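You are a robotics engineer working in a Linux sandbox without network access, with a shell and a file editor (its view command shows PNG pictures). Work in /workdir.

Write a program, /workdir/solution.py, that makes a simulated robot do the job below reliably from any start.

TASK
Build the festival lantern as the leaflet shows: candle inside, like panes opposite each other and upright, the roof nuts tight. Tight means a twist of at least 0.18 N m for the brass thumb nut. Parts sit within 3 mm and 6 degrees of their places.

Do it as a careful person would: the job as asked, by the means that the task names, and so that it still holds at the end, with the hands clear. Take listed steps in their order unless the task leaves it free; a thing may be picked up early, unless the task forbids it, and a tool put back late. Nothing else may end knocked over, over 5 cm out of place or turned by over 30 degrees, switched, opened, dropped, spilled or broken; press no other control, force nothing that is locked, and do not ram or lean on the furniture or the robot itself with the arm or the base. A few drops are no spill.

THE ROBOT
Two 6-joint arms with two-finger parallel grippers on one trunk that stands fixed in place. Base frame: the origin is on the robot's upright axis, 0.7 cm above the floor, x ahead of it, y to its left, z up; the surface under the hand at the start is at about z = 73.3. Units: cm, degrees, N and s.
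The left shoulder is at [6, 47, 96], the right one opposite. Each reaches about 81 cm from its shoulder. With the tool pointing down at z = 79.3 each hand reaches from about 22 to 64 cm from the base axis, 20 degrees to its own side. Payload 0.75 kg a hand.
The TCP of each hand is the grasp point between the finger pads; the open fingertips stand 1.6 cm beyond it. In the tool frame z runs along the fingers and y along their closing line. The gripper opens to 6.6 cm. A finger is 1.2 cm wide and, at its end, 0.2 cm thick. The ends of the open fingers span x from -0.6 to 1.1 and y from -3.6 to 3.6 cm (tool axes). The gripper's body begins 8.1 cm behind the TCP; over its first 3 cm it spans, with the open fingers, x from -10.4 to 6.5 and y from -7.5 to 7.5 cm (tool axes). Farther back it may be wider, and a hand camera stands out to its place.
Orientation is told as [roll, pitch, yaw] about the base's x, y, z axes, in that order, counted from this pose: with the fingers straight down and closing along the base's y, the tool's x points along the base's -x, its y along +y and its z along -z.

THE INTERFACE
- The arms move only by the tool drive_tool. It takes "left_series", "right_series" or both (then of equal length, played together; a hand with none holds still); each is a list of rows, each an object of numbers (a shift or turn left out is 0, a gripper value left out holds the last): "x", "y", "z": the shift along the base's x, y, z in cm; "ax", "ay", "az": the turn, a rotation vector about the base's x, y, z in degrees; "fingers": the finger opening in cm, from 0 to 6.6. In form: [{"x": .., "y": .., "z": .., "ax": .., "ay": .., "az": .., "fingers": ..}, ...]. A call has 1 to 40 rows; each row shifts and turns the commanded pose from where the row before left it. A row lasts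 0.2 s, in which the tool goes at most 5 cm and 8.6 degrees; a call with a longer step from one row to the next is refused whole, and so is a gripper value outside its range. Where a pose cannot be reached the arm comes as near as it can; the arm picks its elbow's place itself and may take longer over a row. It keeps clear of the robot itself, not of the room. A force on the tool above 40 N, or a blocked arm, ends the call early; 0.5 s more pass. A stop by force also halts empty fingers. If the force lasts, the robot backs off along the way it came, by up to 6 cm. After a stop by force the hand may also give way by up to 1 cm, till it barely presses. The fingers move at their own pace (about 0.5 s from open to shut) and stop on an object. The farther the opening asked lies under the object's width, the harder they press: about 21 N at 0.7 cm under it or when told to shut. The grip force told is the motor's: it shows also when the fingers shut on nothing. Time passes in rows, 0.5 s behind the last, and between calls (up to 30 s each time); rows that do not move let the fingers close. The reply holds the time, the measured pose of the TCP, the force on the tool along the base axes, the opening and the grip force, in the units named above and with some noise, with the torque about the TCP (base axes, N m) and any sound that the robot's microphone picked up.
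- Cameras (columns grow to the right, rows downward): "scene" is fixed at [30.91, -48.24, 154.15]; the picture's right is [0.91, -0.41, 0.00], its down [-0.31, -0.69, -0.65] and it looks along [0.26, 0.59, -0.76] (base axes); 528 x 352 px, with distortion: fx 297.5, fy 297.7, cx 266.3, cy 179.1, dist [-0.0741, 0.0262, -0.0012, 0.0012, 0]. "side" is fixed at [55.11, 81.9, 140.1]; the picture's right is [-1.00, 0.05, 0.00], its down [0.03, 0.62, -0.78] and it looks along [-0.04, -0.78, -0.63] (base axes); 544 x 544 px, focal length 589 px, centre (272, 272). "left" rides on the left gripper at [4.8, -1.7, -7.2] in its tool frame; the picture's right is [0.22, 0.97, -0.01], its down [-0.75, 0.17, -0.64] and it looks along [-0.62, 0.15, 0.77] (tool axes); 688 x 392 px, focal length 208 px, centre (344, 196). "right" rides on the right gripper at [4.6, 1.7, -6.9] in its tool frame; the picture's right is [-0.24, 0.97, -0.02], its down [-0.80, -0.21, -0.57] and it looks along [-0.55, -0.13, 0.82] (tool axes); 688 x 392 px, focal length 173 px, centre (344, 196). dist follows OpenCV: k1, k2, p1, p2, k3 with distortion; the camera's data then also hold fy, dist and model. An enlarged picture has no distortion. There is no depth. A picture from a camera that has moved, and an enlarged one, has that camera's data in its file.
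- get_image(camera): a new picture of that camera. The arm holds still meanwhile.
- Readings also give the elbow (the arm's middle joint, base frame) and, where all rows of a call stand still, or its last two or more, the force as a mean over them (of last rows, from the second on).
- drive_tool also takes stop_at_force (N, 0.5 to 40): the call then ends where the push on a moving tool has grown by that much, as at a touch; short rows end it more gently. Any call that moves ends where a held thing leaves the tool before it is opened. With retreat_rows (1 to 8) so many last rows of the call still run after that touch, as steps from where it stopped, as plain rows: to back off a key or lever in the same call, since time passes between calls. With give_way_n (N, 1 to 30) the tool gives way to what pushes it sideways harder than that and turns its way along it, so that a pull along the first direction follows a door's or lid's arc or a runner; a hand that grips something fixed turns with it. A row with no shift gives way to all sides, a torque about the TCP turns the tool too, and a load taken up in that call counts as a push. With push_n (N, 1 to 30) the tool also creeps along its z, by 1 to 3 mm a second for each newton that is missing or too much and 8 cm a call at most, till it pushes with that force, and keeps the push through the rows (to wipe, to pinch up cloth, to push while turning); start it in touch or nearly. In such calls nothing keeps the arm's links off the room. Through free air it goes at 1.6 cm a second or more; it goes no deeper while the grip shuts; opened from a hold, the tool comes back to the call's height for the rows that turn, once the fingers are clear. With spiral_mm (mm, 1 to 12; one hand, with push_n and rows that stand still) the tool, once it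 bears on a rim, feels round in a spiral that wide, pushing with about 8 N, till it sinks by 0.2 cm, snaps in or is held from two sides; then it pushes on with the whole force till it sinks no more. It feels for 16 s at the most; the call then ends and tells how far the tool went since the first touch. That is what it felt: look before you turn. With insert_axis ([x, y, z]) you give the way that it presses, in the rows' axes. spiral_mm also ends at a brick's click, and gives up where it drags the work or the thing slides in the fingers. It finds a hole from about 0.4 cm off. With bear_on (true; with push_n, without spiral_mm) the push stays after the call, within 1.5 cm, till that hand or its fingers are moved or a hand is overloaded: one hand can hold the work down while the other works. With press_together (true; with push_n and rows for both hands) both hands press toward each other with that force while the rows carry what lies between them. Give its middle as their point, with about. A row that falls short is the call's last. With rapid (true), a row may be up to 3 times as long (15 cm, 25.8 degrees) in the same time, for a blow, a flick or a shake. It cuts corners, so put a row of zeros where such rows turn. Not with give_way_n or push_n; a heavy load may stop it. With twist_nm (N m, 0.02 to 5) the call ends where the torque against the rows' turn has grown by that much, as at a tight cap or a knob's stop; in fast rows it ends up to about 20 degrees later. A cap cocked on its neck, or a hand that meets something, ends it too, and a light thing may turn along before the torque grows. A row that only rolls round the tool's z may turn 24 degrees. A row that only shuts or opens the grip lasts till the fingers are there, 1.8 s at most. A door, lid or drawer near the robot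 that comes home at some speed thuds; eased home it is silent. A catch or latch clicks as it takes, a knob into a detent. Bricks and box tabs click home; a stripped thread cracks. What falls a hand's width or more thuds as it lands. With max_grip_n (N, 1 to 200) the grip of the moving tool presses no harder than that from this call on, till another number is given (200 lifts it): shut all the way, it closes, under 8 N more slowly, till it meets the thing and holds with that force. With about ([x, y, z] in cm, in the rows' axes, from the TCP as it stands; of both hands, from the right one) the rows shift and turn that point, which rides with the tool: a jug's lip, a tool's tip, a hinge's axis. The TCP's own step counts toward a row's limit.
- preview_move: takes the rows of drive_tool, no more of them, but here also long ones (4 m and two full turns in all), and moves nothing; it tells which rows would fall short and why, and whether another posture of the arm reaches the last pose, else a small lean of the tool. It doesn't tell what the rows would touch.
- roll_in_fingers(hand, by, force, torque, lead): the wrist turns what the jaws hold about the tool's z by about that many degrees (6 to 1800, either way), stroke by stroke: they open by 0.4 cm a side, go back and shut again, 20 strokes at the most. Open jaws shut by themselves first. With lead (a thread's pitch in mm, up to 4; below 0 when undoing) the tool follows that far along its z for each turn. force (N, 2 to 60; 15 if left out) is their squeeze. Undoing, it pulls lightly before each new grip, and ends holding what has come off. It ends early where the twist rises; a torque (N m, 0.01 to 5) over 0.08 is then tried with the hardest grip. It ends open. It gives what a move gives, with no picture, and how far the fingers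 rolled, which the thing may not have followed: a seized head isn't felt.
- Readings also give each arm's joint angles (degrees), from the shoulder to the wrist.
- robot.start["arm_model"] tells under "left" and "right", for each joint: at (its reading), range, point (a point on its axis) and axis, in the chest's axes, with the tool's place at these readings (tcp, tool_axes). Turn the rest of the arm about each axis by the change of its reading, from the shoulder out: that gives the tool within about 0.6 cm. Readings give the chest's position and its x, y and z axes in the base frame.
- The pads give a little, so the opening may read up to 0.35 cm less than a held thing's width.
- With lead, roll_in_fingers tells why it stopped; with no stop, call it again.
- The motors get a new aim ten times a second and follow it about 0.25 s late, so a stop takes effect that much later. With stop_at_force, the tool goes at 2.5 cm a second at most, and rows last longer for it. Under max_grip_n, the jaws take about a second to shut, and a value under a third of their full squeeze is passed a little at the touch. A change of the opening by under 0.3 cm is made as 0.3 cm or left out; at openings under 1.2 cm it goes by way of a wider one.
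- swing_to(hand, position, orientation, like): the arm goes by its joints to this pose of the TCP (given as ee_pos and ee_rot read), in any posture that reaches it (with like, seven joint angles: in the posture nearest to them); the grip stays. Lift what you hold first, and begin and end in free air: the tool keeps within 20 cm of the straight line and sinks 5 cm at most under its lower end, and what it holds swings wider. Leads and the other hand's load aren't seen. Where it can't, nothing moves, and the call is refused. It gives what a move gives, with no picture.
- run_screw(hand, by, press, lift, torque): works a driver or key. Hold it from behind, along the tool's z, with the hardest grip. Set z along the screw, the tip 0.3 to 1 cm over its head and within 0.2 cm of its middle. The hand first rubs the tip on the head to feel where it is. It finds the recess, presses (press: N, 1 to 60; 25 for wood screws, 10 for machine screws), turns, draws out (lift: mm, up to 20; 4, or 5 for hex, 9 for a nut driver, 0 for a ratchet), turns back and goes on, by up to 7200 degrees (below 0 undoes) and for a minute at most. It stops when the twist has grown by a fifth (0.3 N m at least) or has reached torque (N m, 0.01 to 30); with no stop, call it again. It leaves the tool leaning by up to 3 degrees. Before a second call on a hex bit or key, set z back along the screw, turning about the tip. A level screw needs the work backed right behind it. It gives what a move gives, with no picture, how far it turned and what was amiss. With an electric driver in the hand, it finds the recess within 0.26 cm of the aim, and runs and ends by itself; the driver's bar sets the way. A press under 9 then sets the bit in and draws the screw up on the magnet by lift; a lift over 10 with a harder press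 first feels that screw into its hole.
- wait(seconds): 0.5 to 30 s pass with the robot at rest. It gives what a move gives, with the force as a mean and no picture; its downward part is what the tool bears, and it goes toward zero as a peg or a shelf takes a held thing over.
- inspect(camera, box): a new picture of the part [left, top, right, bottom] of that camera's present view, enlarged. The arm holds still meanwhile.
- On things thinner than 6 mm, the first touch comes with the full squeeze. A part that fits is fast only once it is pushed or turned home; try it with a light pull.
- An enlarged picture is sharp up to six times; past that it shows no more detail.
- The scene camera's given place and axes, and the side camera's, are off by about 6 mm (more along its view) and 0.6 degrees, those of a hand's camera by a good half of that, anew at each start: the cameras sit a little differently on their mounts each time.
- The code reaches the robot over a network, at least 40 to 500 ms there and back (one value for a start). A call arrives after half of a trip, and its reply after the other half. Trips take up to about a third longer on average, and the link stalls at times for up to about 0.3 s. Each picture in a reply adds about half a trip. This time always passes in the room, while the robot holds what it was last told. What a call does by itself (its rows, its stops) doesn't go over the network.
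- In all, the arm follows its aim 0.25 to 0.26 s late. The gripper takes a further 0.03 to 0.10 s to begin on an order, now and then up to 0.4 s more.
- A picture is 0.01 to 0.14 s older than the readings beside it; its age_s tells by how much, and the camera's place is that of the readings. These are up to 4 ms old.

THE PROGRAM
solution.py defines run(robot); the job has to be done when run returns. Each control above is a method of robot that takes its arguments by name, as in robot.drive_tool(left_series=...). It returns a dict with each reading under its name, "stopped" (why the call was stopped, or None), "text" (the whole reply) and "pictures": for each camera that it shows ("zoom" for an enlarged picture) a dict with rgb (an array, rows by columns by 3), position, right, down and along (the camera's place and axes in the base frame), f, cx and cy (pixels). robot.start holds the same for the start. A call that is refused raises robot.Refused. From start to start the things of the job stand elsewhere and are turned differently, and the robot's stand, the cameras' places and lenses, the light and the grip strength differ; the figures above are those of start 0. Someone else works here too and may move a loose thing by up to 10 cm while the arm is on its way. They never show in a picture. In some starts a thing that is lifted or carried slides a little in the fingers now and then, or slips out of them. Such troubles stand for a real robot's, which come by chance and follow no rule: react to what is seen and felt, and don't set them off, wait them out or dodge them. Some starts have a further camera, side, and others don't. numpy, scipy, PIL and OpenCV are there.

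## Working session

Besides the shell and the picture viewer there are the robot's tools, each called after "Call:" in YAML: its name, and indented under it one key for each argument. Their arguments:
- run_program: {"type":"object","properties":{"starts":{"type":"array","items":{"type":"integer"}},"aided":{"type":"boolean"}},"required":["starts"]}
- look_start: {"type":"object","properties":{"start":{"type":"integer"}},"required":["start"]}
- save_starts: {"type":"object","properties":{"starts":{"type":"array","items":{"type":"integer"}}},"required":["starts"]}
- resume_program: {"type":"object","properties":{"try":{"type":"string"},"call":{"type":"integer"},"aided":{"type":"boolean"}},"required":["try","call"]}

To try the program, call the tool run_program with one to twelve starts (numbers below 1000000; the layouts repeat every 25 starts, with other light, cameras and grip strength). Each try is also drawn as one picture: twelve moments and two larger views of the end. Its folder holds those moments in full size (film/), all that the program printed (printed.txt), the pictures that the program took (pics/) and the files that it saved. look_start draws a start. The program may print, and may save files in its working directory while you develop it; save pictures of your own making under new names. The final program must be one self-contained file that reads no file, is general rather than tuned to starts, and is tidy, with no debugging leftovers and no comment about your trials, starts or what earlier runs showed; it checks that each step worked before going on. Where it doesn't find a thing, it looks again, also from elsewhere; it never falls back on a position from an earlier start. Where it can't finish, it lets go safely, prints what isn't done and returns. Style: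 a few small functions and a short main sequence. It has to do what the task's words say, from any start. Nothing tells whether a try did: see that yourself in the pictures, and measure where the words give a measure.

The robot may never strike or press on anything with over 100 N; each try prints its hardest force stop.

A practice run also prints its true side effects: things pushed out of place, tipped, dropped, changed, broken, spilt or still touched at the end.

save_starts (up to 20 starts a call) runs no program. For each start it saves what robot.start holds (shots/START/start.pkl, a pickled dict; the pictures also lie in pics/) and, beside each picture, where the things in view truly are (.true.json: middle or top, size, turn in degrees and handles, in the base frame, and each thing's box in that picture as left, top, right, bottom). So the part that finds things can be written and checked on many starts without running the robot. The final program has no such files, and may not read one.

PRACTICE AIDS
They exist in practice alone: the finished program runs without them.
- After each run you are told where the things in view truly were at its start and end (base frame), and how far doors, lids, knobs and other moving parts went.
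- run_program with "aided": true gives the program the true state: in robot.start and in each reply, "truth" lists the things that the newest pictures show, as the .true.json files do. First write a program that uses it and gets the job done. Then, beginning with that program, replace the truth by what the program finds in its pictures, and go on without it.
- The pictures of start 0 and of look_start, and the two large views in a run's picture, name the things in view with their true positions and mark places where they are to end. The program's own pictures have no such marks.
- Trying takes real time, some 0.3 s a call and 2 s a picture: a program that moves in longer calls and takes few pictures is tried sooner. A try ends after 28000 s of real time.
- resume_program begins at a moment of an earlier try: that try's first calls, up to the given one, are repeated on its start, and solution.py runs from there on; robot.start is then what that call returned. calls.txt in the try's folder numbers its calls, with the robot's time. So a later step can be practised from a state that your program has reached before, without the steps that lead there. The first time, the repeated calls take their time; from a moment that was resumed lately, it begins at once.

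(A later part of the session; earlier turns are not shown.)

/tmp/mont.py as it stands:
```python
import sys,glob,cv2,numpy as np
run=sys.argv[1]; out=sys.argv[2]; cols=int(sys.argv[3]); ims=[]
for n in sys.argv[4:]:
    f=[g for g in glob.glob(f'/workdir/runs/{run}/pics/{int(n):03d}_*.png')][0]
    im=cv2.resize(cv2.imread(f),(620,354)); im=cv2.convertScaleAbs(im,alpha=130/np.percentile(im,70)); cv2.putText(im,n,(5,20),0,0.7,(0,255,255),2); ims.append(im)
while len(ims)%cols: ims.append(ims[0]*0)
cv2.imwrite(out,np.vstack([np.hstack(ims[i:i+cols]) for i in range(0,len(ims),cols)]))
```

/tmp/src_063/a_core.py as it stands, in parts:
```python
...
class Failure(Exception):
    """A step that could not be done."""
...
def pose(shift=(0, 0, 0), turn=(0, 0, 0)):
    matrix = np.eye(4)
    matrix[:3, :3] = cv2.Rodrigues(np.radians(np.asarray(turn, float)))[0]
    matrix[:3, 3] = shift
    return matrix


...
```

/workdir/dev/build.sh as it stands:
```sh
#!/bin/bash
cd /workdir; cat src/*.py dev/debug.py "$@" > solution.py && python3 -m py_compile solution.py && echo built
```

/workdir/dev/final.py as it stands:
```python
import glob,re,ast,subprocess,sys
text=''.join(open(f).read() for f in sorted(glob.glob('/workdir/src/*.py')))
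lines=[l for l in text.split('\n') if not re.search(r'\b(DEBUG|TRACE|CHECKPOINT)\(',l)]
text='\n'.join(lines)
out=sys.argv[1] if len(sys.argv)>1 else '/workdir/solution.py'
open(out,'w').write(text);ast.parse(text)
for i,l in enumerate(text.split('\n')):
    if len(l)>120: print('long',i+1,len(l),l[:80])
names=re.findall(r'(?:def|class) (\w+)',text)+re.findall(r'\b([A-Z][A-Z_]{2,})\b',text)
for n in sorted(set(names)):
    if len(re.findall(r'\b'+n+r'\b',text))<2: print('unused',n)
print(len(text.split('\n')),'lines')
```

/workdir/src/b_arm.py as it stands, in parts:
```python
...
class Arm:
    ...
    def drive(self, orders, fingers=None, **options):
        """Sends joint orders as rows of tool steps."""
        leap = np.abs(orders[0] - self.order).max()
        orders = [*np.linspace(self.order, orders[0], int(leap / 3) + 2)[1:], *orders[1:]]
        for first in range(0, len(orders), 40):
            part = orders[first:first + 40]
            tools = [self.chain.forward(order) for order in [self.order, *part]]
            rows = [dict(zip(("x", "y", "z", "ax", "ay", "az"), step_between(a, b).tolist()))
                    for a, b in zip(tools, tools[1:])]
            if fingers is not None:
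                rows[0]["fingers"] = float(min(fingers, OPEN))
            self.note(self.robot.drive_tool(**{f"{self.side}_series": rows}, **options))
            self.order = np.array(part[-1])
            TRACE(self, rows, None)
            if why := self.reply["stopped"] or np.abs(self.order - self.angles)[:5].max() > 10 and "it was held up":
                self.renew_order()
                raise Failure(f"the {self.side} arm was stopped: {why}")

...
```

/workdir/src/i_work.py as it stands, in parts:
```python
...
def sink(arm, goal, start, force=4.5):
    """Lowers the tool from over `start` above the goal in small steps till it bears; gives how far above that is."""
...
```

View /tmp/m1.png

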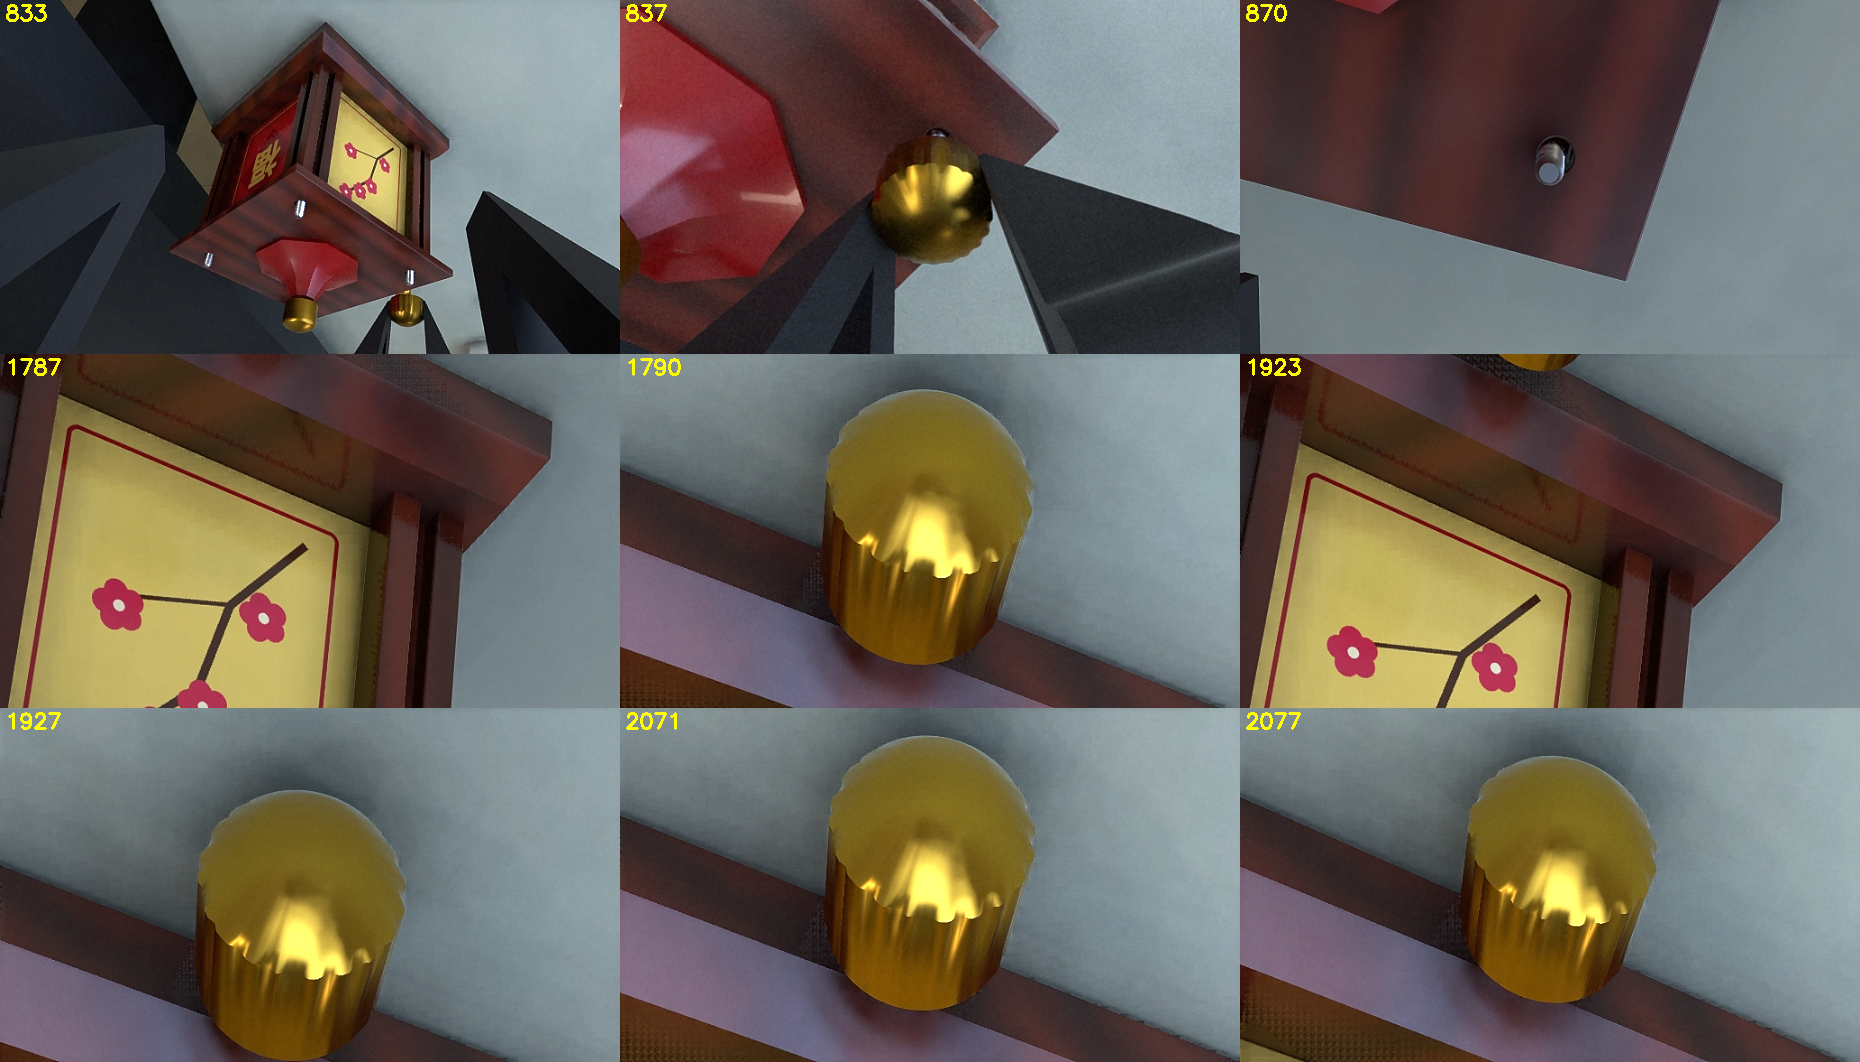

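```bash
cd /workdir && cat > exp/inject.py <<'E'

_lg,_fs,_once=let_go,finds_stud,set()
def let_go(arm,part):
    if part.name=='nut' and 'lg' not in _once:
        _once.add('lg');raise Failure('injected at let_go')
    return _lg(arm,part)
def finds_stud(arm,goal):
    if 'fs' not in _once:
        _once.add('fs');sink(arm, goal @ pose((0, 0.5, 0)), 0.8);raise Failure('injected at stud')
    return _fs(arm,goal)
E
dev/build.sh exp/inject.py
```

```text
built
```

Call:
run_program:
  starts: [140,121]

```text
start 140: the program ran to its end; ended at 3151 s after 1544 calls; force stops 0; side effects: none; picture: runs/070_start140/film.png
truly, at the start (base frame, cm): lantern base middle [55.6, -12.4, 80.6], turned -123.0 degrees; grooved post middle [40.6, 26.6, 79.8], turned 173.0 degrees; grooved post middle [45.8, 28.0, 79.8], turned -14.0 degrees; grooved post middle [51.9, 26.6, 79.8], turned -107.0 degrees; grooved post middle [58.7, 23.0, 79.8], turned 63.0 degrees; red lantern pane middle [40.4, 15.8, 79.7], turned -97.0 degrees; yellow lantern pane middle [46.1, 15.1, 79.7], turned -97.0 degrees; red lantern pane middle [51.7, 14.3, 79.7], turned -97.0 degrees; yellow lantern pane middle [57.4, 13.6, 79.7], turned -97.0 degrees; battery candle middle [59.0, -50.5, 76.8], turned 101.0 degrees; lantern roof middle [57.8, -36.1, 76.2], turned -89.0 degrees; brass thumb nut middle [37.9, -22.8, 74.2], turned 117.0 degrees; brass thumb nut middle [38.0, -28.7, 74.2], turned 86.0 degrees; brass thumb nut middle [31.7, -38.4, 74.2], turned 52.0 degrees; brass thumb nut middle [45.4, -47.2, 74.2], turned 115.0 degrees; small socket wheel middle [30.6, 59.4, 75.0], turned -114.0 degrees
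truly, at the end (base frame, cm): lantern base middle [27.2, 0.9, 80.6], turned -108.0 degrees; grooved post middle [20.6, -2.5, 80.9], turned 162.0 degrees; grooved post middle [23.8, 7.5, 80.9], turned -111.0 degrees; grooved post middle [30.6, -5.7, 80.9], turned -18.0 degrees; grooved post middle [33.8, 4.3, 80.9], turned 71.0 degrees; red lantern pane middle [28.8, 5.9, 80.9], turned -17.0 degrees; yellow lantern pane middle [22.1, 2.5, 80.9], turned -108.0 degrees; red lantern pane middle [25.7, -4.2, 80.9], turned -18.0 degrees; yellow lantern pane middle [32.2, -0.8, 80.9], turned 73.0 degrees; battery candle middle [27.2, 1.0, 78.9], turned 172.0 degrees; lantern roof middle [27.3, 0.9, 89.3], turned -18.0 degrees; brass thumb nut middle [33.8, 4.3, 87.8], turned 3.0 degrees; brass thumb nut middle [20.6, -2.5, 87.8], turned 77.0 degrees; brass thumb nut middle [23.8, 7.5, 87.8], turned 60.0 degrees; brass thumb nut middle [30.6, -5.7, 87.8], turned 113.0 degrees; small socket wheel middle [30.6, 59.4, 75.0], turned -114.0 degrees
Mishap: injected at let_go.
Mishap: injected at stud.
Mishap: the right arm was stopped: stopped in row 15 (right hand): the held thing left the tool; the commanded pose is now the measured one.

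start 121: the program ran to its end; ended at 3561 s after 1657 calls; force stops 0; side effects: none; picture: runs/070_start121/film.png
truly, at the start (base frame, cm): lantern base middle [62.8, 12.7, 81.5], turned -56.0 degrees; grooved post middle [41.4, 40.7, 80.7], turned 124.0 degrees; grooved post middle [44.6, 44.5, 80.7], turned -21.0 degrees; grooved post middle [50.3, 41.1, 80.7], turned 82.0 degrees; grooved post middle [58.1, 40.9, 80.7], turned 34.0 degrees; red lantern pane middle [40.2, 30.0, 80.6], turned -89.0 degrees; yellow lantern pane middle [52.3, 30.3, 80.6], turned -89.0 degrees; red lantern pane middle [46.3, 30.1, 80.6], turned -89.0 degrees; yellow lantern pane middle [58.3, 30.4, 80.6], turned -89.0 degrees; battery candle middle [60.9, -28.4, 77.6], turned 126.0 degrees; lantern roof middle [65.3, -14.5, 76.9], turned -69.0 degrees; brass thumb nut middle [39.9, 1.1, 74.8], turned 97.0 degrees; brass thumb nut middle [48.8, -13.6, 74.8], turned 61.0 degrees; brass thumb nut middle [49.3, -21.1, 74.8], turned 67.0 degrees; brass thumb nut middle [38.7, -19.0, 74.8], turned 94.0 degrees; small socket wheel middle [27.0, 71.8, 75.7], turned -97.0 degrees
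truly, at the end (base frame, cm): lantern base middle [29.6, 5.0, 81.5], turned -59.0 degrees; grooved post middle [22.1, 6.9, 81.9], turned 31.0 degrees; grooved post middle [27.7, -2.6, 81.9], turned -59.0 degrees; grooved post middle [37.2, 3.0, 81.9], turned 31.0 degrees; grooved post middle [31.6, 12.5, 81.9], turned -58.0 degrees; red lantern pane middle [26.8, 9.6, 81.8], turned 31.0 degrees; yellow lantern pane middle [24.8, 2.2, 81.8], turned -59.0 degrees; red lantern pane middle [32.4, 0.2, 81.8], turned 31.0 degrees; yellow lantern pane middle [34.4, 7.7, 81.8], turned -59.0 degrees; battery candle middle [29.6, 5.0, 79.8], turned 142.0 degrees; lantern roof middle [29.6, 5.0, 90.7], turned -59.0 degrees; brass thumb nut middle [37.2, 3.1, 89.2], turned 127.0 degrees; brass thumb nut middle [31.6, 12.5, 89.2], turned 108.0 degrees; brass thumb nut middle [22.1, 6.9, 89.2], turned -135.0 degrees; brass thumb nut middle [27.7, -2.6, 89.2], turned -141.0 degrees; white melon seed dish middle [49.4, -37.0, 75.7], turned 21.0 degrees
Mishap: injected at let_go.
Mishap: injected at stud.
```

```bash
cd /workdir && python3 dev/final.py && cp solution.py /tmp/final_071.py && rm -rf /tmp/src_071 && cp -r src /tmp/src_071 && python3 -m pyflakes solution.py 2>/dev/null; grep -n "DEBUG\|TRACE\|CHECKPOINT" solution.py; ls runs | sed 's/.*start//' | sort -n | uniq | tr '\n' ' '
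```

```text
unused INTER_CUBIC
unused run
1455 lines
0 1 2 3 4 5 6 7 8 9 10 11 12 13 14 15 16 17 20 21 22 24 25 28 36 38 39 40 43 45 46 49 51 52 53 54 55 56 57 58 59 60 61 62 63 64 65 66 67 68 69 70 71 72 73 74 75 76 77 78 79 80 81 82 83 84 85 86 87 88 89 90 91 92 93 94 95 96 97 98 99 100 101 102 103 104 105 106 107 108 109 110 111 112 113 114 115 116 117 118 119 121 124 140 
```

```bash
cd /workdir && cmp solution.py /tmp/final_071.py && echo same && ls runs | tail -3
```

```text
same
069_start117
070_start121
070_start140
```

Call:
run_program:
  starts: [120,122,123,125,126,127,128,129,130,131,132,133]

```text
start 120: the program ran to its end; ended at 3042 s after 1399 calls; force stops 0; side effects: none; picture: runs/071_start120/film.png
truly, at the start (base frame, cm): lantern base middle [55.9, -0.3, 80.7], turned -119.0 degrees; grooved post middle [49.0, 40.2, 79.8], turned -72.0 degrees; grooved post middle [56.0, 40.7, 79.8], turned -112.0 degrees; grooved post middle [60.2, 38.8, 79.8], turned -13.0 degrees; grooved post middle [67.4, 37.5, 79.8], turned 36.0 degrees; red lantern pane middle [47.1, 28.1, 79.8], turned -105.0 degrees; yellow lantern pane middle [58.7, 25.0, 79.8], turned -105.0 degrees; red lantern pane middle [52.9, 26.6, 79.8], turned -105.0 degrees; yellow lantern pane middle [64.6, 23.5, 79.8], turned -105.0 degrees; battery candle middle [63.8, -39.5, 76.7], turned 71.0 degrees; lantern roof middle [59.4, -27.1, 76.1], turned -86.0 degrees; brass thumb nut middle [42.6, -9.1, 74.0], turned 53.0 degrees; brass thumb nut middle [48.8, -17.1, 74.0], turned 64.0 degrees; brass thumb nut middle [34.2, -22.0, 74.0], turned 62.0 degrees; brass thumb nut middle [50.9, -40.4, 74.0], turned 55.0 degrees; small socket wheel middle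 [37.4, 65.3, 74.8], turned -70.0 degrees
truly, at the end (base frame, cm): lantern base middle [30.0, 4.5, 80.7], turned -146.0 degrees; grooved post middle [31.5, 12.2, 81.0], turned -145.0 degrees; grooved post middle [37.7, 3.0, 81.0], turned -143.0 degrees; grooved post middle [28.5, -3.1, 81.0], turned -150.0 degrees; grooved post middle [22.4, 6.0, 81.0], turned 124.0 degrees; red lantern pane middle [34.6, 7.6, 81.0], turned -56.0 degrees; yellow lantern pane middle [27.0, 9.0, 81.0], turned -146.0 degrees; red lantern pane middle [25.5, 1.5, 81.0], turned -56.0 degrees; yellow lantern pane middle [33.1, -0.1, 81.0], turned -146.0 degrees; battery candle middle [30.0, 4.7, 78.9], turned 91.0 degrees; lantern roof middle [30.0, 4.5, 89.8], turned -56.0 degrees; brass thumb nut middle [31.5, 12.2, 88.3], turned 32.0 degrees; brass thumb nut middle [37.7, 3.0, 88.3], turned 69.0 degrees; brass thumb nut middle [22.4, 6.0, 88.3], turned 81.0 degrees; brass thumb nut middle [28.5, -3.1, 88.3], turned 93.0 degrees; white melon seed dish middle [45.7, -47.7, 74.8], turned -12.0 degrees

start 122: the program ran to its end; ended at 2865 s after 1330 calls; force stops 0; side effects: none; picture: runs/071_start122/film.png
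truly, at the start (base frame, cm): lantern base middle [53.3, 9.3, 81.7], turned -73.0 degrees; grooved post middle [47.4, 41.1, 80.9], turned -21.0 degrees; grooved post middle [54.0, 43.2, 80.9], turned -75.0 degrees; grooved post middle [58.7, 47.5, 80.9], turned -137.0 degrees; grooved post middle [64.0, 46.8, 80.9], turned 120.0 degrees; red lantern pane middle [67.5, 36.6, 80.8], turned -71.0 degrees; yellow lantern pane middle [56.2, 32.7, 80.8], turned -71.0 degrees; red lantern pane middle [61.8, 34.7, 80.8], turned -71.0 degrees; yellow lantern pane middle [50.5, 30.8, 80.8], turned -71.0 degrees; battery candle middle [58.1, -32.9, 77.8], turned 113.0 degrees; lantern roof middle [67.6, -17.1, 77.1], turned -85.0 degrees; brass thumb nut middle [44.9, -10.6, 75.1], turned 105.0 degrees; brass thumb nut middle [52.7, -17.0, 75.1], turned 138.0 degrees; brass thumb nut middle [40.2, -13.2, 75.1], turned 111.0 degrees; brass thumb nut middle [49.3, -12.9, 75.1], turned 72.0 degrees; small socket wheel middle [19.4, 71.3, 75.8], turned -97.0 degrees
truly, at the end (base frame, cm): lantern base middle [29.1, 4.9, 81.7], turned -38.0 degrees; grooved post middle [28.1, 12.7, 82.1], turned -38.0 degrees; grooved post middle [36.8, 5.9, 82.1], turned -129.0 degrees; grooved post middle [21.4, 3.9, 82.1], turned -128.0 degrees; grooved post middle [30.1, -2.8, 82.1], turned 53.0 degrees; red lantern pane middle [33.4, 1.5, 82.0], turned 53.0 degrees; yellow lantern pane middle [32.4, 9.3, 82.0], turned -38.0 degrees; red lantern pane middle [24.7, 8.3, 82.0], turned -128.0 degrees; yellow lantern pane middle [25.7, 0.6, 82.0], turned -38.0 degrees; battery candle middle [29.0, 4.9, 80.0], turned 150.0 degrees; lantern roof middle [29.1, 5.0, 90.8], turned -38.0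 degrees; brass thumb nut middle [28.1, 12.6, 89.3], turned -74.0 degrees; brass thumb nut middle [30.1, -2.8, 89.3], turned -11.0 degrees; brass thumb nut middle [36.8, 5.9, 89.3], turned -67.0 degrees; brass thumb nut middle [21.4, 3.9, 89.3], turned -84.0 degrees; white melon seed dish middle [49.0, -42.5, 75.9], turned 31.0 degrees
Mishap: the nut is not where it was.

start 123: the program ran to its end; ended at 3752 s after 1614 calls; force stops 0; side effects: none; picture: runs/071_start123/film.png
truly, at the start (base frame, cm): lantern base middle [57.1, 8.6, 81.3], turned -90.0 degrees; grooved post middle [47.5, 40.7, 80.5], turned -173.0 degrees; grooved post middle [52.1, 43.3, 80.5], turned -91.0 degrees; grooved post middle [60.5, 43.5, 80.5], turned -131.0 degrees; grooved post middle [64.1, 47.2, 80.5], turned 152.0 degrees; red lantern pane middle [68.7, 34.1, 80.4], turned -77.0 degrees; yellow lantern pane middle [57.0, 31.3, 80.4], turned -77.0 degrees; red lantern pane middle [62.8, 32.7, 80.4], turned -77.0 degrees; yellow lantern pane middle [51.1, 29.9, 80.4], turned -77.0 degrees; battery candle middle [58.1, -28.8, 77.4], turned 82.0 degrees; lantern roof middle [66.9, -12.6, 76.7], turned -95.0 degrees; brass thumb nut middle [43.8, 8.1, 74.6], turned 42.0 degrees; brass thumb nut middle [45.3, -6.5, 74.6], turned 109.0 degrees; brass thumb nut middle [47.7, -19.2, 74.6], turned 62.0 degrees; brass thumb nut middle [53.9, -23.5, 74.6], turned 117.0 degrees; pine parts board middle [58.6, 36.3, 75.2], turned -77.0 degrees
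truly, at the end (base frame, cm): lantern base middle [29.5, 4.3, 81.3], turned -39.0 degrees; grooved post middle [28.7, 12.0, 81.7], turned 140.0 degrees; grooved post middle [37.3, 5.1, 81.7], turned -129.0 degrees; grooved post middle [21.8, 3.5, 81.7], turned 142.0 degrees; grooved post middle [30.4, -3.5, 81.7], turned -129.0 degrees; red lantern pane middle [33.8, 0.7, 81.6], turned -129.0 degrees; yellow lantern pane middle [33.1, 8.5, 81.6], turned -39.0 degrees; red lantern pane middle [25.3, 7.7, 81.6], turned -129.0 degrees; yellow lantern pane middle [26.0, -0.1, 81.6], turned -39.0 degrees; battery candle middle [29.5, 4.3, 79.6], turned 114.0 degrees; lantern roof middle [29.4, 4.2, 90.5], turned -39.0 degrees; brass thumb nut middle [37.3, 5.1, 89.0], turned 35.0 degrees; brass thumb nut middle [30.4, -3.5, 89.0], turned 90.0 degrees; brass thumb nut middle [28.7, 12.0, 89.0], turned -138.0 degrees; brass thumb nut middle [21.8, 3.4, 89.0], turned 63.0 degrees; white melon seed dish middle [52.0, -37.8, 75.5], turned 38.0 degrees

start 125: the program ran to its end; ended at 3067 s after 1423 calls; force stops 0; side effects: none; picture: runs/071_start125/film.png
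truly, at the start (base frame, cm): lantern base middle [59.2, 9.7, 80.8], turned -99.0 degrees; grooved post middle [47.3, 45.4, 80.0], turned 91.0 degrees; grooved post middle [54.0, 45.9, 80.0], turned -35.0 degrees; grooved post middle [59.1, 42.8, 80.0], turned -69.0 degrees; grooved post middle [64.3, 43.8, 80.0], turned -117.0 degrees; red lantern pane middle [49.1, 30.9, 79.9], turned -83.0 degrees; yellow lantern pane middle [60.9, 32.2, 79.9], turned -83.0 degrees; red lantern pane middle [55.0, 31.6, 79.9], turned -83.0 degrees; yellow lantern pane middle [66.8, 32.9, 79.9], turned -83.0 degrees; battery candle middle [56.8, -27.2, 76.9], turned 111.0 degrees; lantern roof middle [62.1, -13.7, 76.3], turned -94.0 degrees; brass thumb nut middle [46.4, -4.9, 74.2], turned 81.0 degrees; brass thumb nut middle [47.5, -10.3, 74.2], turned 72.0 degrees; brass thumb nut middle [41.1, -15.6, 74.2], turned 49.0 degrees; brass thumb nut middle [47.2, -27.4, 74.2], turned 61.0 degrees; pine parts board middle [57.7, 36.4, 74.8], turned -83.0 degrees
truly, at the end (base frame, cm): lantern base middle [29.2, 3.8, 80.8], turned -28.0 degrees; grooved post middle [36.6, 6.1, 81.2], turned 63.0 degrees; grooved post middle [31.5, -3.6, 81.2], turned 152.0 degrees; grooved post middle [26.9, 11.1, 81.2], turned -120.0 degrees; grooved post middle [21.8, 1.5, 81.2], turned -121.0 degrees; red lantern pane middle [24.3, 6.3, 81.1], turned -117.0 degrees; yellow lantern pane middle [26.7, -1.2, 81.1], turned -27.0 degrees; red lantern pane middle [34.0, 1.1, 81.1], turned -117.0 degrees; yellow lantern pane middle [31.6, 8.6, 81.1], turned 153.0 degrees; battery candle middle [29.2, 3.9, 79.1], turned 158.0 degrees; lantern roof middle [29.2, 3.7, 89.8], turned -28.0 degrees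; brass thumb nut middle [21.8, 1.5, 88.4], turned 77.0 degrees; brass thumb nut middle [26.9, 11.1, 88.4], turned -165.0 degrees; brass thumb nut middle [31.5, -3.6, 88.4], turned 38.0 degrees; brass thumb nut middle [36.5, 6.1, 88.4], turned -144.0 degrees; yellow walnut dish middle [46.6, -50.2, 75.0], turned 167.0 degrees
Mishap: the nut is not where it was.

start 126: the program ran to its end; ended at 4422 s after 2203 calls; force stops 0; side effects: none; picture: runs/071_start126/film.png
truly, at the start (base frame, cm): lantern base middle [56.3, 13.0, 81.0], turned -71.0 degrees; grooved post middle [48.2, 44.2, 80.1], turned -89.0 degrees; grooved post middle [53.0, 47.2, 80.1], turned -74.0 degrees; grooved post middle [59.2, 43.3, 80.1], turned -178.0 degrees; grooved post middle [64.9, 44.3, 80.1], turned 173.0 degrees; red lantern pane middle [48.0, 31.3, 80.0], turned -83.0 degrees; yellow lantern pane middle [60.5, 32.8, 80.0], turned -83.0 degrees; red lantern pane middle [54.2, 32.0, 80.0], turned -83.0 degrees; yellow lantern pane middle [66.7, 33.5, 80.0], turned -83.0 degrees; battery candle middle [52.4, -22.2, 76.8], turned 133.0 degrees; lantern roof middle [67.7, -13.3, 76.2], turned -82.0 degrees; brass thumb nut middle [46.1, -6.7, 74.0], turned 106.0 degrees; brass thumb nut middle [49.2, -11.2, 74.0], turned 110.0 degrees; brass thumb nut middle [44.4, -17.2, 74.0], turned 128.0 degrees; brass thumb nut middle [44.1, -24.1, 74.0], turned 62.0 degrees; pine parts board middle [57.0, 37.1, 74.6], turned -83.0 degrees
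truly, at the end (base frame, cm): lantern base middle [29.8, 5.1, 81.0], turned -114.0 degrees; grooved post middle [26.9, 12.7, 81.4], turned -114.0 degrees; grooved post middle [22.1, 2.2, 81.4], turned 156.0 degrees; grooved post middle [37.4, 7.9, 81.4], turned 158.0 degrees; grooved post middle [32.7, -2.6, 81.4], turned 65.0 degrees; red lantern pane middle [27.3, -0.2, 81.3], turned -24.0 degrees; yellow lantern pane middle [24.4, 7.4, 81.3], turned -114.0 degrees; red lantern pane middle [32.0, 10.3, 81.3], turned -25.0 degrees; yellow lantern pane middle [35.1, 2.6, 81.3], turned 66.0 degrees; battery candle middle [29.8, 5.0, 79.2], turned 168.0 degrees; lantern roof middle [29.8, 5.2, 90.5], turned -24.0 degrees; brass thumb nut middle [32.7, -2.6, 89.0], turned -78.0 degrees; brass thumb nut middle [37.4, 7.9, 89.0], turned -96.0 degrees; brass thumb nut middle [26.9, 12.7, 89.0], turned 131.0 degrees; brass thumb nut middle [20.7, 3.5, 89.3], turned 47.0 degrees; white melon seed dish middle [52.7, -43.5, 74.9], turned -23.0 degrees
Mishap: the roof is not where it was.
Mishap: the right arm was stopped: stopped in row 6 (right hand): the held thing left the tool; the commanded pose is now the measured one.
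Mishap: no nut is to be seen.
Mishap: no nut is to be seen.
Mishap: no nut is to be seen.
Mishap: no nut is to be seen.
Mishap: no nut is to be seen.
Mishap: no nut is to be seen.
Mishap: no nut is to be seen.
Not built in: nut

start 127: the program ran to its end; ended at 3114 s after 1521 calls; force stops 0; side effects: none; picture: runs/071_start127/film.png
truly, at the start (base frame, cm): lantern base middle [51.3, 7.6, 80.2], turned -61.0 degrees; grooved post middle [41.3, 37.3, 79.4], turned 91.0 degrees; grooved post middle [48.9, 35.4, 79.4], turned -163.0 degrees; grooved post middle [55.0, 36.3, 79.4], turned 164.0 degrees; grooved post middle [60.6, 36.3, 79.4], turned -104.0 degrees; red lantern pane middle [43.1, 26.1, 79.3], turned -88.0 degrees; yellow lantern pane middle [54.3, 26.6, 79.3], turned -88.0 degrees; red lantern pane middle [48.7, 26.3, 79.3], turned -88.0 degrees; yellow lantern pane middle [59.9, 26.8, 79.3], turned -88.0 degrees; battery candle middle [72.5, -33.0, 76.5], turned 46.0 degrees; lantern roof middle [62.2, -12.6, 75.9], turned -93.0 degrees; brass thumb nut middle [43.0, -8.6, 74.0], turned 68.0 degrees; brass thumb nut middle [43.9, -16.8, 74.0], turned 98.0 degrees; brass thumb nut middle [53.7, -27.5, 74.0], turned 117.0 degrees; brass thumb nut middle [38.7, -24.9, 74.0], turned 117.0 degrees; pine parts board middle [51.5, 30.7, 74.5], turned -88.0 degrees
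truly, at the end (base frame, cm): lantern base middle [29.6, 4.0, 80.2], turned -64.0 degrees; grooved post middle [22.7, 6.4, 80.5], turned 26.0 degrees; grooved post middle [27.2, -2.9, 80.5], turned 116.0 degrees; grooved post middle [36.5, 1.6, 80.5], turned 116.0 degrees; grooved post middle [32.0, 10.9, 80.5], turned -151.0 degrees; red lantern pane middle [31.9, -0.6, 80.5], turned 26.0 degrees; yellow lantern pane middle [34.2, 6.3, 80.5], turned -64.0 degrees; red lantern pane middle [27.4, 8.6, 80.5], turned 26.0 degrees; yellow lantern pane middle [25.0, 1.7, 80.5], turned -64.0 degrees; battery candle middle [29.6, 4.1, 78.6], turned -169.0 degrees; lantern roof middle [29.7, 4.1, 88.7], turned -64.0 degrees; brass thumb nut middle [27.2, -2.8, 87.3], turned 112.0 degrees; brass thumb nut middle [36.4, 1.6, 87.3], turned 136.0 degrees; brass thumb nut middle [32.0, 10.9, 87.3], turned -86.0 degrees; brass thumb nut middle [22.7, 6.4, 87.3], turned 119.0 degrees; white melon seed dish middle [49.9, -46.3, 74.8], turned 52.0 degrees
Mishap: the right arm was stopped: stopped in row 5 (right hand): the held thing left the tool; the commanded pose is now the measured one.

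start 128: the program ran to its end; ended at 3168 s after 1478 calls; force stops 0; side effects: none; picture: runs/071_start128/film.png
truly, at the start (base frame, cm): lantern base middle [62.3, 12.4, 81.9], turned -50.0 degrees; grooved post middle [48.2, 40.6, 81.1], turned -100.0 degrees; grooved post middle [55.7, 43.0, 81.1], turned -82.0 degrees; grooved post middle [60.2, 41.2, 81.1], turned -176.0 degrees; grooved post middle [64.4, 40.5, 81.1], turned -75.0 degrees; red lantern pane middle [47.8, 31.7, 81.1], turned -94.0 degrees; yellow lantern pane middle [58.9, 30.9, 81.1], turned -94.0 degrees; red lantern pane middle [53.3, 31.3, 81.1], turned -94.0 degrees; yellow lantern pane middle [64.4, 30.5, 81.1], turned -94.0 degrees; battery candle middle [67.1, -27.3, 78.3], turned 102.0 degrees; lantern roof middle [65.9, -16.1, 77.7], turned -73.0 degrees; brass thumb nut middle [39.4, 5.6, 75.7], turned 49.0 degrees; brass thumb nut middle [45.1, -13.4, 75.7], turned 113.0 degrees; brass thumb nut middle [52.0, -12.1, 75.7], turned 71.0 degrees; brass thumb nut middle [52.3, -27.2, 75.7], turned 131.0 degrees; small socket wheel middle [33.8, 83.0, 76.5], turned -37.0 degrees
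truly, at the end (base frame, cm): lantern base middle [28.5, 3.0, 81.9], turned -51.0 degrees; grooved post middle [35.6, 2.3, 82.2], turned -140.0 degrees; grooved post middle [21.3, 3.7, 82.2], turned -141.0 degrees; grooved post middle [29.2, 10.1, 82.2], turned 129.0 degrees; grooved post middle [27.8, -4.2, 82.2], turned -140.0 degrees; red lantern pane middle [25.2, 6.9, 82.2], turned -141.0 degrees; yellow lantern pane middle [24.5, -0.3, 82.2], turned -50.0 degrees; red lantern pane middle [31.7, -0.9, 82.2], turned -141.0 degrees; yellow lantern pane middle [32.4, 6.2, 82.2], turned 130.0 degrees; battery candle middle [28.4, 3.0, 80.3], turned 125.0 degrees; lantern roof middle [28.4, 3.0, 90.3], turned -51.0 degrees; brass thumb nut middle [35.6, 2.3, 89.0], turned 21.0 degrees; brass thumb nut middle [29.2, 10.1, 89.0], turned 129.0 degrees; brass thumb nut middle [21.3, 3.7, 89.0], turned 82.0 degrees; brass thumb nut middle [27.8, -4.2, 89.0], turned 164.0 degrees; white melon seed dish middle [42.2, -37.0, 76.7], turned -41.0 degrees

start 129: the program ran to its end; ended at 3052 s after 1451 calls; force stops 0; side effects: none; picture: runs/071_start129/film.png
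truly, at the start (base frame, cm): lantern base middle [56.4, -1.6, 81.9], turned -115.0 degrees; grooved post middle [46.8, 32.5, 81.0], turned 142.0 degrees; grooved post middle [51.7, 34.5, 81.0], turned 124.0 degrees; grooved post middle [59.5, 37.8, 81.0], turned -132.0 degrees; grooved post middle [61.2, 41.9, 81.0], turned -25.0 degrees; red lantern pane middle [64.2, 29.8, 81.0], turned -55.0 degrees; yellow lantern pane middle [54.8, 23.3, 81.0], turned -55.0 degrees; red lantern pane middle [59.5, 26.5, 81.0], turned -55.0 degrees; yellow lantern pane middle [68.9, 33.1, 81.0], turned -55.0 degrees; battery candle middle [59.4, -38.8, 78.1], turned 90.0 degrees; lantern roof middle [63.0, -22.1, 77.5], turned -95.0 degrees; brass thumb nut middle [47.1, -8.7, 75.5], turned 58.0 degrees; brass thumb nut middle [48.3, -20.9, 75.5], turned 75.0 degrees; brass thumb nut middle [43.9, -25.1, 75.5], turned 76.0 degrees; brass thumb nut middle [37.4, -20.4, 75.5], turned 92.0 degrees; small socket wheel middle [31.5, 67.0, 76.2], turned -136.0 degrees
truly, at the end (base frame, cm): lantern base middle [29.4, 5.5, 81.9], turned -136.0 degrees; grooved post middle [22.0, 5.7, 82.2], turned 134.0 degrees; grooved post middle [29.6, 12.9, 82.2], turned 43.0 degrees; grooved post middle [29.2, -2.0, 82.2], turned -136.0 degrees; grooved post middle [36.9, 5.3, 82.2], turned -46.0 degrees; red lantern pane middle [25.5, 1.9, 82.1], turned 133.0 degrees; yellow lantern pane middle [25.7, 9.3, 82.1], turned -136.0 degrees; red lantern pane middle [33.2, 9.1, 82.1], turned -47.0 degrees; yellow lantern pane middle [33.0, 1.6, 82.1], turned 44.0 degrees; battery candle middle [29.4, 5.6, 80.2], turned 132.0 degrees; lantern roof middle [29.5, 5.5, 90.5], turned -47.0 degrees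; brass thumb nut middle [29.6, 12.9, 89.1], turned 46.0 degrees; brass thumb nut middle [29.3, -1.9, 89.1], turned 67.0 degrees; brass thumb nut middle [22.0, 5.7, 89.1], turned 81.0 degrees; brass thumb nut middle [36.9, 5.3, 89.1], turned 66.0 degrees; white melon seed dish middle [42.1, -46.2, 76.5], turned -61.0 degrees
Mishap: the roof is not where it was.

start 130: the program ran to its end; ended at 3046 s after 1300 calls; force stops 0; side effects: none; picture: runs/071_start130/film.png
truly, at the start (base frame, cm): lantern base middle [59.7, 4.5, 82.0], turned -103.0 degrees; grooved post middle [37.2, 36.5, 81.1], turned 55.0 degrees; grooved post middle [41.5, 34.0, 81.1], turned 152.0 degrees; grooved post middle [48.5, 35.2, 81.1], turned -167.0 degrees; grooved post middle [55.3, 37.0, 81.1], turned -20.0 degrees; red lantern pane middle [40.0, 21.9, 81.1], turned -77.0 degrees; yellow lantern pane middle [52.0, 24.8, 81.1], turned -77.0 degrees; red lantern pane middle [46.0, 23.3, 81.1], turned -77.0 degrees; yellow lantern pane middle [58.0, 26.2, 81.1], turned -77.0 degrees; battery candle middle [56.6, -36.6, 77.9], turned 96.0 degrees; lantern roof middle [62.5, -19.0, 77.3], turned -90.0 degrees; brass thumb nut middle [49.6, -13.8, 75.1], turned 52.0 degrees; brass thumb nut middle [50.5, -20.6, 75.1], turned 95.0 degrees; brass thumb nut middle [48.4, -27.1, 75.1], turned 91.0 degrees; brass thumb nut middle [37.4, -22.2, 75.1], turned 125.0 degrees; pine parts board middle [48.1, 28.6, 75.7], turned -77.0 degrees
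truly, at the end (base frame, cm): lantern base middle [28.5, 5.4, 82.0], turned -70.0 degrees; grooved post middle [21.3, 8.8, 82.4], turned 20.0 degrees; grooved post middle [31.9, 12.6, 82.4], turned 112.0 degrees; grooved post middle [25.1, -1.8, 82.4], turned 110.0 degrees; grooved post middle [35.7, 2.0, 82.4], turned -160.0 degrees; red lantern pane middle [30.4, 0.0, 82.3], turned 20.0 degrees; yellow lantern pane middle [23.2, 3.4, 82.3], turned -70.0 degrees; red lantern pane middle [26.7, 10.7, 82.3], turned 20.0 degrees; yellow lantern pane middle [33.9, 7.3, 82.3], turned -70.0 degrees; battery candle middle [28.5, 5.4, 80.2], turned 101.0 degrees; lantern roof middle [28.5, 5.5, 91.3], turned -70.0 degrees; brass thumb nut middle [31.9, 12.6, 89.8], turned -15.0 degrees; brass thumb nut middle [35.7, 2.0, 89.8], turned 104.0 degrees; brass thumb nut middle [21.3, 8.8, 89.8], turned -98.0 degrees; brass thumb nut middle [25.1, -1.8, 89.8], turned -78.0 degrees; white melon seed dish middle [46.3, -48.1, 76.1], turned 21.0 degrees

start 131: the program ran to its end; ended at 3194 s after 1448 calls; force stops 0; side effects: none; picture: runs/071_start131/film.png
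truly, at the start (base frame, cm): lantern base middle [53.9, 9.8, 82.5], turned -95.0 degrees; grooved post middle [41.9, 47.2, 81.6], turned -18.0 degrees; grooved post middle [47.4, 43.4, 81.6], turned 114.0 degrees; grooved post middle [52.2, 48.2, 81.6], turned -171.0 degrees; grooved post middle [59.5, 49.0, 81.6], turned 84.0 degrees; red lantern pane middle [43.3, 32.4, 81.5], turned -85.0 degrees; yellow lantern pane middle [55.9, 33.4, 81.5], turned -85.0 degrees; red lantern pane middle [49.6, 32.9, 81.5], turned -85.0 degrees; yellow lantern pane middle [62.2, 34.0, 81.5], turned -85.0 degrees; battery candle middle [64.2, -31.1, 78.3], turned 83.0 degrees; lantern roof middle [64.2, -13.3, 77.6], turned -75.0 degrees; brass thumb nut middle [40.3, -5.1, 75.5], turned 139.0 degrees; brass thumb nut middle [47.7, -13.7, 75.5], turned 60.0 degrees; brass thumb nut middle [40.6, -14.5, 75.5], turned 88.0 degrees; brass thumb nut middle [51.9, -12.8, 75.5], turned 62.0 degrees; pine parts board middle [52.1, 37.9, 76.1], turned -85.0 degrees
truly, at the end (base frame, cm): lantern base middle [29.3, 3.6, 82.5], turned -114.0 degrees; grooved post middle [26.4, 11.2, 82.8], turned -23.0 degrees; grooved post middle [21.7, 0.6, 82.8], turned -28.0 degrees; grooved post middle [36.9, 6.5, 82.8], turned 156.0 degrees; grooved post middle [32.3, -4.1, 82.8], turned 66.0 degrees; red lantern pane middle [27.0, -1.8, 82.8], turned -24.0 degrees; yellow lantern pane middle [24.1, 5.8, 82.8], turned -114.0 degrees; red lantern pane middle [31.7, 8.8, 82.8], turned -24.0 degrees; yellow lantern pane middle [34.6, 1.1, 82.8], turned -114.0 degrees; battery candle middle [29.3, 3.6, 80.6], turned 134.0 degrees; lantern roof middle [29.2, 3.6, 92.0], turned -24.0 degrees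; brass thumb nut middle [21.7, 0.6, 90.5], turned -66.0 degrees; brass thumb nut middle [26.4, 11.2, 90.5], turned -10.0 degrees; brass thumb nut middle [32.3, -4.0, 90.5], turned 1.0 degrees; brass thumb nut middle [36.9, 6.5, 90.5], turned -12.0 degrees; white melon seed dish middle [48.1, -36.3, 76.3], turned 62.0 degrees
Mishap: the base is not where it was.
Mishap: the base is not where it was.

start 132: the program ran to its end; ended at 3634 s after 1505 calls; force stops 0; side effects: none; picture: runs/071_start132/film.png
truly, at the start (base frame, cm): lantern base middle [54.6, 6.1, 82.0], turned -107.0 degrees; grooved post middle [45.7, 45.8, 81.1], turned -33.0 degrees; grooved post middle [48.4, 43.5, 81.1], turned 148.0 degrees; grooved post middle [53.7, 37.9, 81.1], turned -134.0 degrees; grooved post middle [60.7, 33.7, 81.1], turned -74.0 degrees; red lantern pane middle [37.9, 35.6, 81.1], turned -126.0 degrees; yellow lantern pane middle [47.7, 28.5, 81.1], turned -126.0 degrees; red lantern pane middle [42.8, 32.0, 81.1], turned -126.0 degrees; yellow lantern pane middle [52.5, 24.9, 81.1], turned -126.0 degrees; battery candle middle [52.2, -32.0, 78.0], turned 131.0 degrees; lantern roof middle [62.3, -15.3, 77.3], turned -105.0 degrees; brass thumb nut middle [44.1, -8.7, 75.3], turned 100.0 degrees; brass thumb nut middle [47.3, -13.0, 75.3], turned 86.0 degrees; brass thumb nut middle [42.8, -16.0, 75.3], turned 90.0 degrees; brass thumb nut middle [42.4, -22.5, 75.3], turned 99.0 degrees; pine parts board middle [48.1, 33.8, 75.8], turned -126.0 degrees
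truly, at the end (base frame, cm): lantern base middle [28.6, 7.2, 82.0], turned -57.0 degrees; grooved post middle [21.0, 8.9, 82.3], turned -59.0 degrees; grooved post middle [30.3, 14.8, 82.3], turned 122.0 degrees; grooved post middle [26.9, -0.4, 82.3], turned -147.0 degrees; grooved post middle [36.3, 5.5, 82.3], turned -147.0 degrees; red lantern pane middle [25.6, 11.9, 82.3], turned 33.0 degrees; yellow lantern pane middle [23.9, 4.3, 82.3], turned 123.0 degrees; red lantern pane middle [31.6, 2.6, 82.3], turned 32.0 degrees; yellow lantern pane middle [33.2, 10.2, 82.3], turned 122.0 degrees; battery candle middle [28.5, 7.2, 80.2], turned -123.0 degrees; lantern roof middle [28.5, 7.2, 91.1], turned -57.0 degrees; brass thumb nut middle [26.9, -0.5, 89.6], turned -167.0 degrees; brass thumb nut middle [30.3, 14.8, 89.6], turned -77.0 degrees; brass thumb nut middle [36.2, 5.5, 89.6], turned -32.0 degrees; brass thumb nut middle [21.0, 8.8, 89.6], turned -162.0 degrees; yellow walnut dish middle [44.5, -51.2, 76.2], turned -168.0 degrees

start 133: the program ran to its end; ended at 3928 s after 1547 calls; force stops 0; side effects: none; picture: runs/071_start133/film.png
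truly, at the start (base frame, cm): lantern base middle [59.3, 11.8, 82.7], turned -98.0 degrees; grooved post middle [42.9, 46.1, 81.8], turned 104.0 degrees; grooved post middle [47.4, 46.0, 81.8], turned 95.0 degrees; grooved post middle [53.8, 43.4, 81.8], turned 35.0 degrees; grooved post middle [60.5, 46.1, 81.8], turned 109.0 degrees; red lantern pane middle [42.0, 32.6, 81.8], turned -95.0 degrees; yellow lantern pane middle [54.7, 31.5, 81.8], turned -95.0 degrees; red lantern pane middle [48.3, 32.1, 81.8], turned -95.0 degrees; yellow lantern pane middle [61.1, 31.0, 81.8], turned -95.0 degrees; battery candle middle [59.3, -27.1, 78.5], turned 102.0 degrees; lantern roof middle [62.3, -12.9, 77.8], turned -85.0 degrees; brass thumb nut middle [45.4, 4.0, 75.6], turned 109.0 degrees; brass thumb nut middle [43.4, -10.8, 75.6], turned 81.0 degrees; brass thumb nut middle [42.3, -21.1, 75.6], turned 92.0 degrees; brass thumb nut middle [49.3, -24.6, 75.6], turned 73.0 degrees; small socket wheel middle [25.8, 76.8, 76.3], turned -40.0 degrees
truly, at the end (base frame, cm): lantern base middle [29.9, 6.3, 82.7], turned -46.0 degrees; grooved post middle [30.1, 14.6, 83.1], turned 43.0 degrees; grooved post middle [38.2, 6.1, 83.1], turned 44.0 degrees; grooved post middle [29.7, -2.0, 83.1], turned -46.0 degrees; grooved post middle [21.6, 6.5, 83.1], turned 41.0 degrees; red lantern pane middle [34.0, 1.9, 83.1], turned -136.0 degrees; yellow lantern pane middle [34.2, 10.3, 83.1], turned -46.0 degrees; red lantern pane middle [25.9, 10.5, 83.1], turned -136.0 degrees; yellow lantern pane middle [25.7, 2.2, 83.1], turned -46.0 degrees; battery candle middle [29.9, 6.3, 80.9], turned 115.0 degrees; lantern roof middle [29.9, 6.3, 92.4], turned -46.0 degrees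; brass thumb nut middle [38.2, 6.1, 90.9], turned 117.0 degrees; brass thumb nut middle [30.1, 14.6, 90.9], turned -44.0 degrees; brass thumb nut middle [29.7, -2.0, 90.9], turned 54.0 degrees; brass thumb nut middle [21.6, 6.5, 90.9], turned 69.0 degrees; white melon seed dish middle [45.5, -43.6, 76.6], turned -36.0 degrees
Mishap: the left arm was stopped: stopped in row 6 (left hand): the held thing left the tool; the commanded pose is now the measured one.
Mishap: the nut is not where it was.
```

```bash
cd /workdir; grep -n swing_to runs/071_start126/calls.txt; ls runs/071_start126/pics | grep png | sort -n | sed 's/.png//' | tr '\n' ' ' | sed 's/_zoom/z/g; s/_left/L/g; s/_right/R/g' | sed -E 's/([0-9]+[LR] ){6,}/[survey] /g' | cut -c560-; echo; grep -n swing_to runs/071_start133/calls.txt;  ls runs/071_start133/pics | grep png | sort -n | sed 's/.png//' | tr '\n' ' ' | sed 's/_zoom/z/g; s/_left/L/g; s/_right/R/g' | sed -E 's/([0-9]+[LR] ){6,}/[survey] /g' | cut -c560-
```

```text
1:1 0.8 s swing_to
2:2 1.6 s swing_to
1275:1275 2615.3 s swing_to
44z 645z 668z 669z 672z 673z 677z 680z [survey] 751z 755z 757z 771z 772z 775z 776z 788z 789z 791z 792z 796z 799z 801z 816z 818z 819R 820z 848z 850z 852z 947z 948z 950z 951z 956z 959z 961z 975z 977z 978R 979z 997z 999z 1001z 1111z 1112z 1114z 1115z 1119z 1122z 1125z 1140z 1142z 1143R 1144z 1163z 1165z 1167z 1276z 1277z 1279z 1280z 1284z 1287z 1289z 1303z 1305z 1306R 1307z 1330z 1332z 1335z 1337z 1339z [survey] 1475z 1476z 1478z 1479z [survey] 1609z 1610z 1612z 1613z [survey] 1743z 1744z 1746z 1747z [survey] 1876z 1877z 1879z 1880z [survey] 2009z 2010z 2012z 2013z [survey] 2142z 2143z 2146z 2147z [survey] 2276z 2277z 2279z 2280z 

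1:1 1.0 s swing_to
2:2 2.3 s swing_to
260:260 626.2 s swing_to
0z 722z 737z 738z 740z 741z 763z 764z 766z 767z 772z 775z 777z 791z 792z 794z 795z 807z 808z 810z 811z 816z 819z 821z 835z 837z 838L 839z 880z 882z 884z 1007z 1008z 1010z 1011z 1016z 1019z 1021z 1035z 1037z 1038R 1039z 1057z 1059z 1061z 1181z 1182z 1184z 1185z 1189z 1192z 1194z [survey] 1262z 1265z 1267z 1282z 1284z 1285R 1286z 1303z 1305z 1307z 1443z 1444z 1446z 1447z 1452z 1455z 1457z 1471z 1473z 1474R 1475z 1493z 1495z 1497z 1613z 1614z 1616z 1617z 
```

```bash
cd /workdir && python3 /tmp/mont.py 071_start126 /tmp/m1.png 3 1305 1307 1330 1332 1335 1337 1339 1476 1479; sed -n 1232,1276p runs/071_start126/calls.txt | tr '\n' ';' | sed 's/drive_tool//g'
```

```text
1232 2540.0 s inspect;1233 2544.0 s ;1234 2544.1 s inspect;1235 2544.8 s get_image;1236 2545.0 s inspect;1237 2547.2 s ;1238 2548.6 s ;1239 2549.9 s ;1240 2551.3 s ;1241 2552.7 s ;1242 2554.5 s ;1243 2555.8 s ;1244 2557.2 s ;1245 2558.6 s ;1246 2560.0 s ;1247 2561.6 s ;1248 2563.3 s ;1249 2564.7 s ;1250 2566.1 s ;1251 2567.5 s ;1252 2568.9 s ;1253 2570.4 s ;1254 2572.3 s ;1255 2574.2 s ;1256 2576.2 s ;1257 2581.8 s ;1258 2584.6 s ;1259 2584.7 s inspect;1260 2586.5 s ;1261 2586.6 s inspect;1262 2592.6 s ;1263 2600.0 s ;1264 2600.1 s inspect;1265 2601.9 s ;1266 2602.0 s inspect;1267 2604.9 s ;1268 2605.0 s inspect;1269 2606.7 s ;1270 2608.3 s ;1271 2609.7 s ;1272 2611.0 s ;1273 2612.0 s ;1274 2614.5 s ;1275 2615.3 s swing_to;1276 2616.1 s ;
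```

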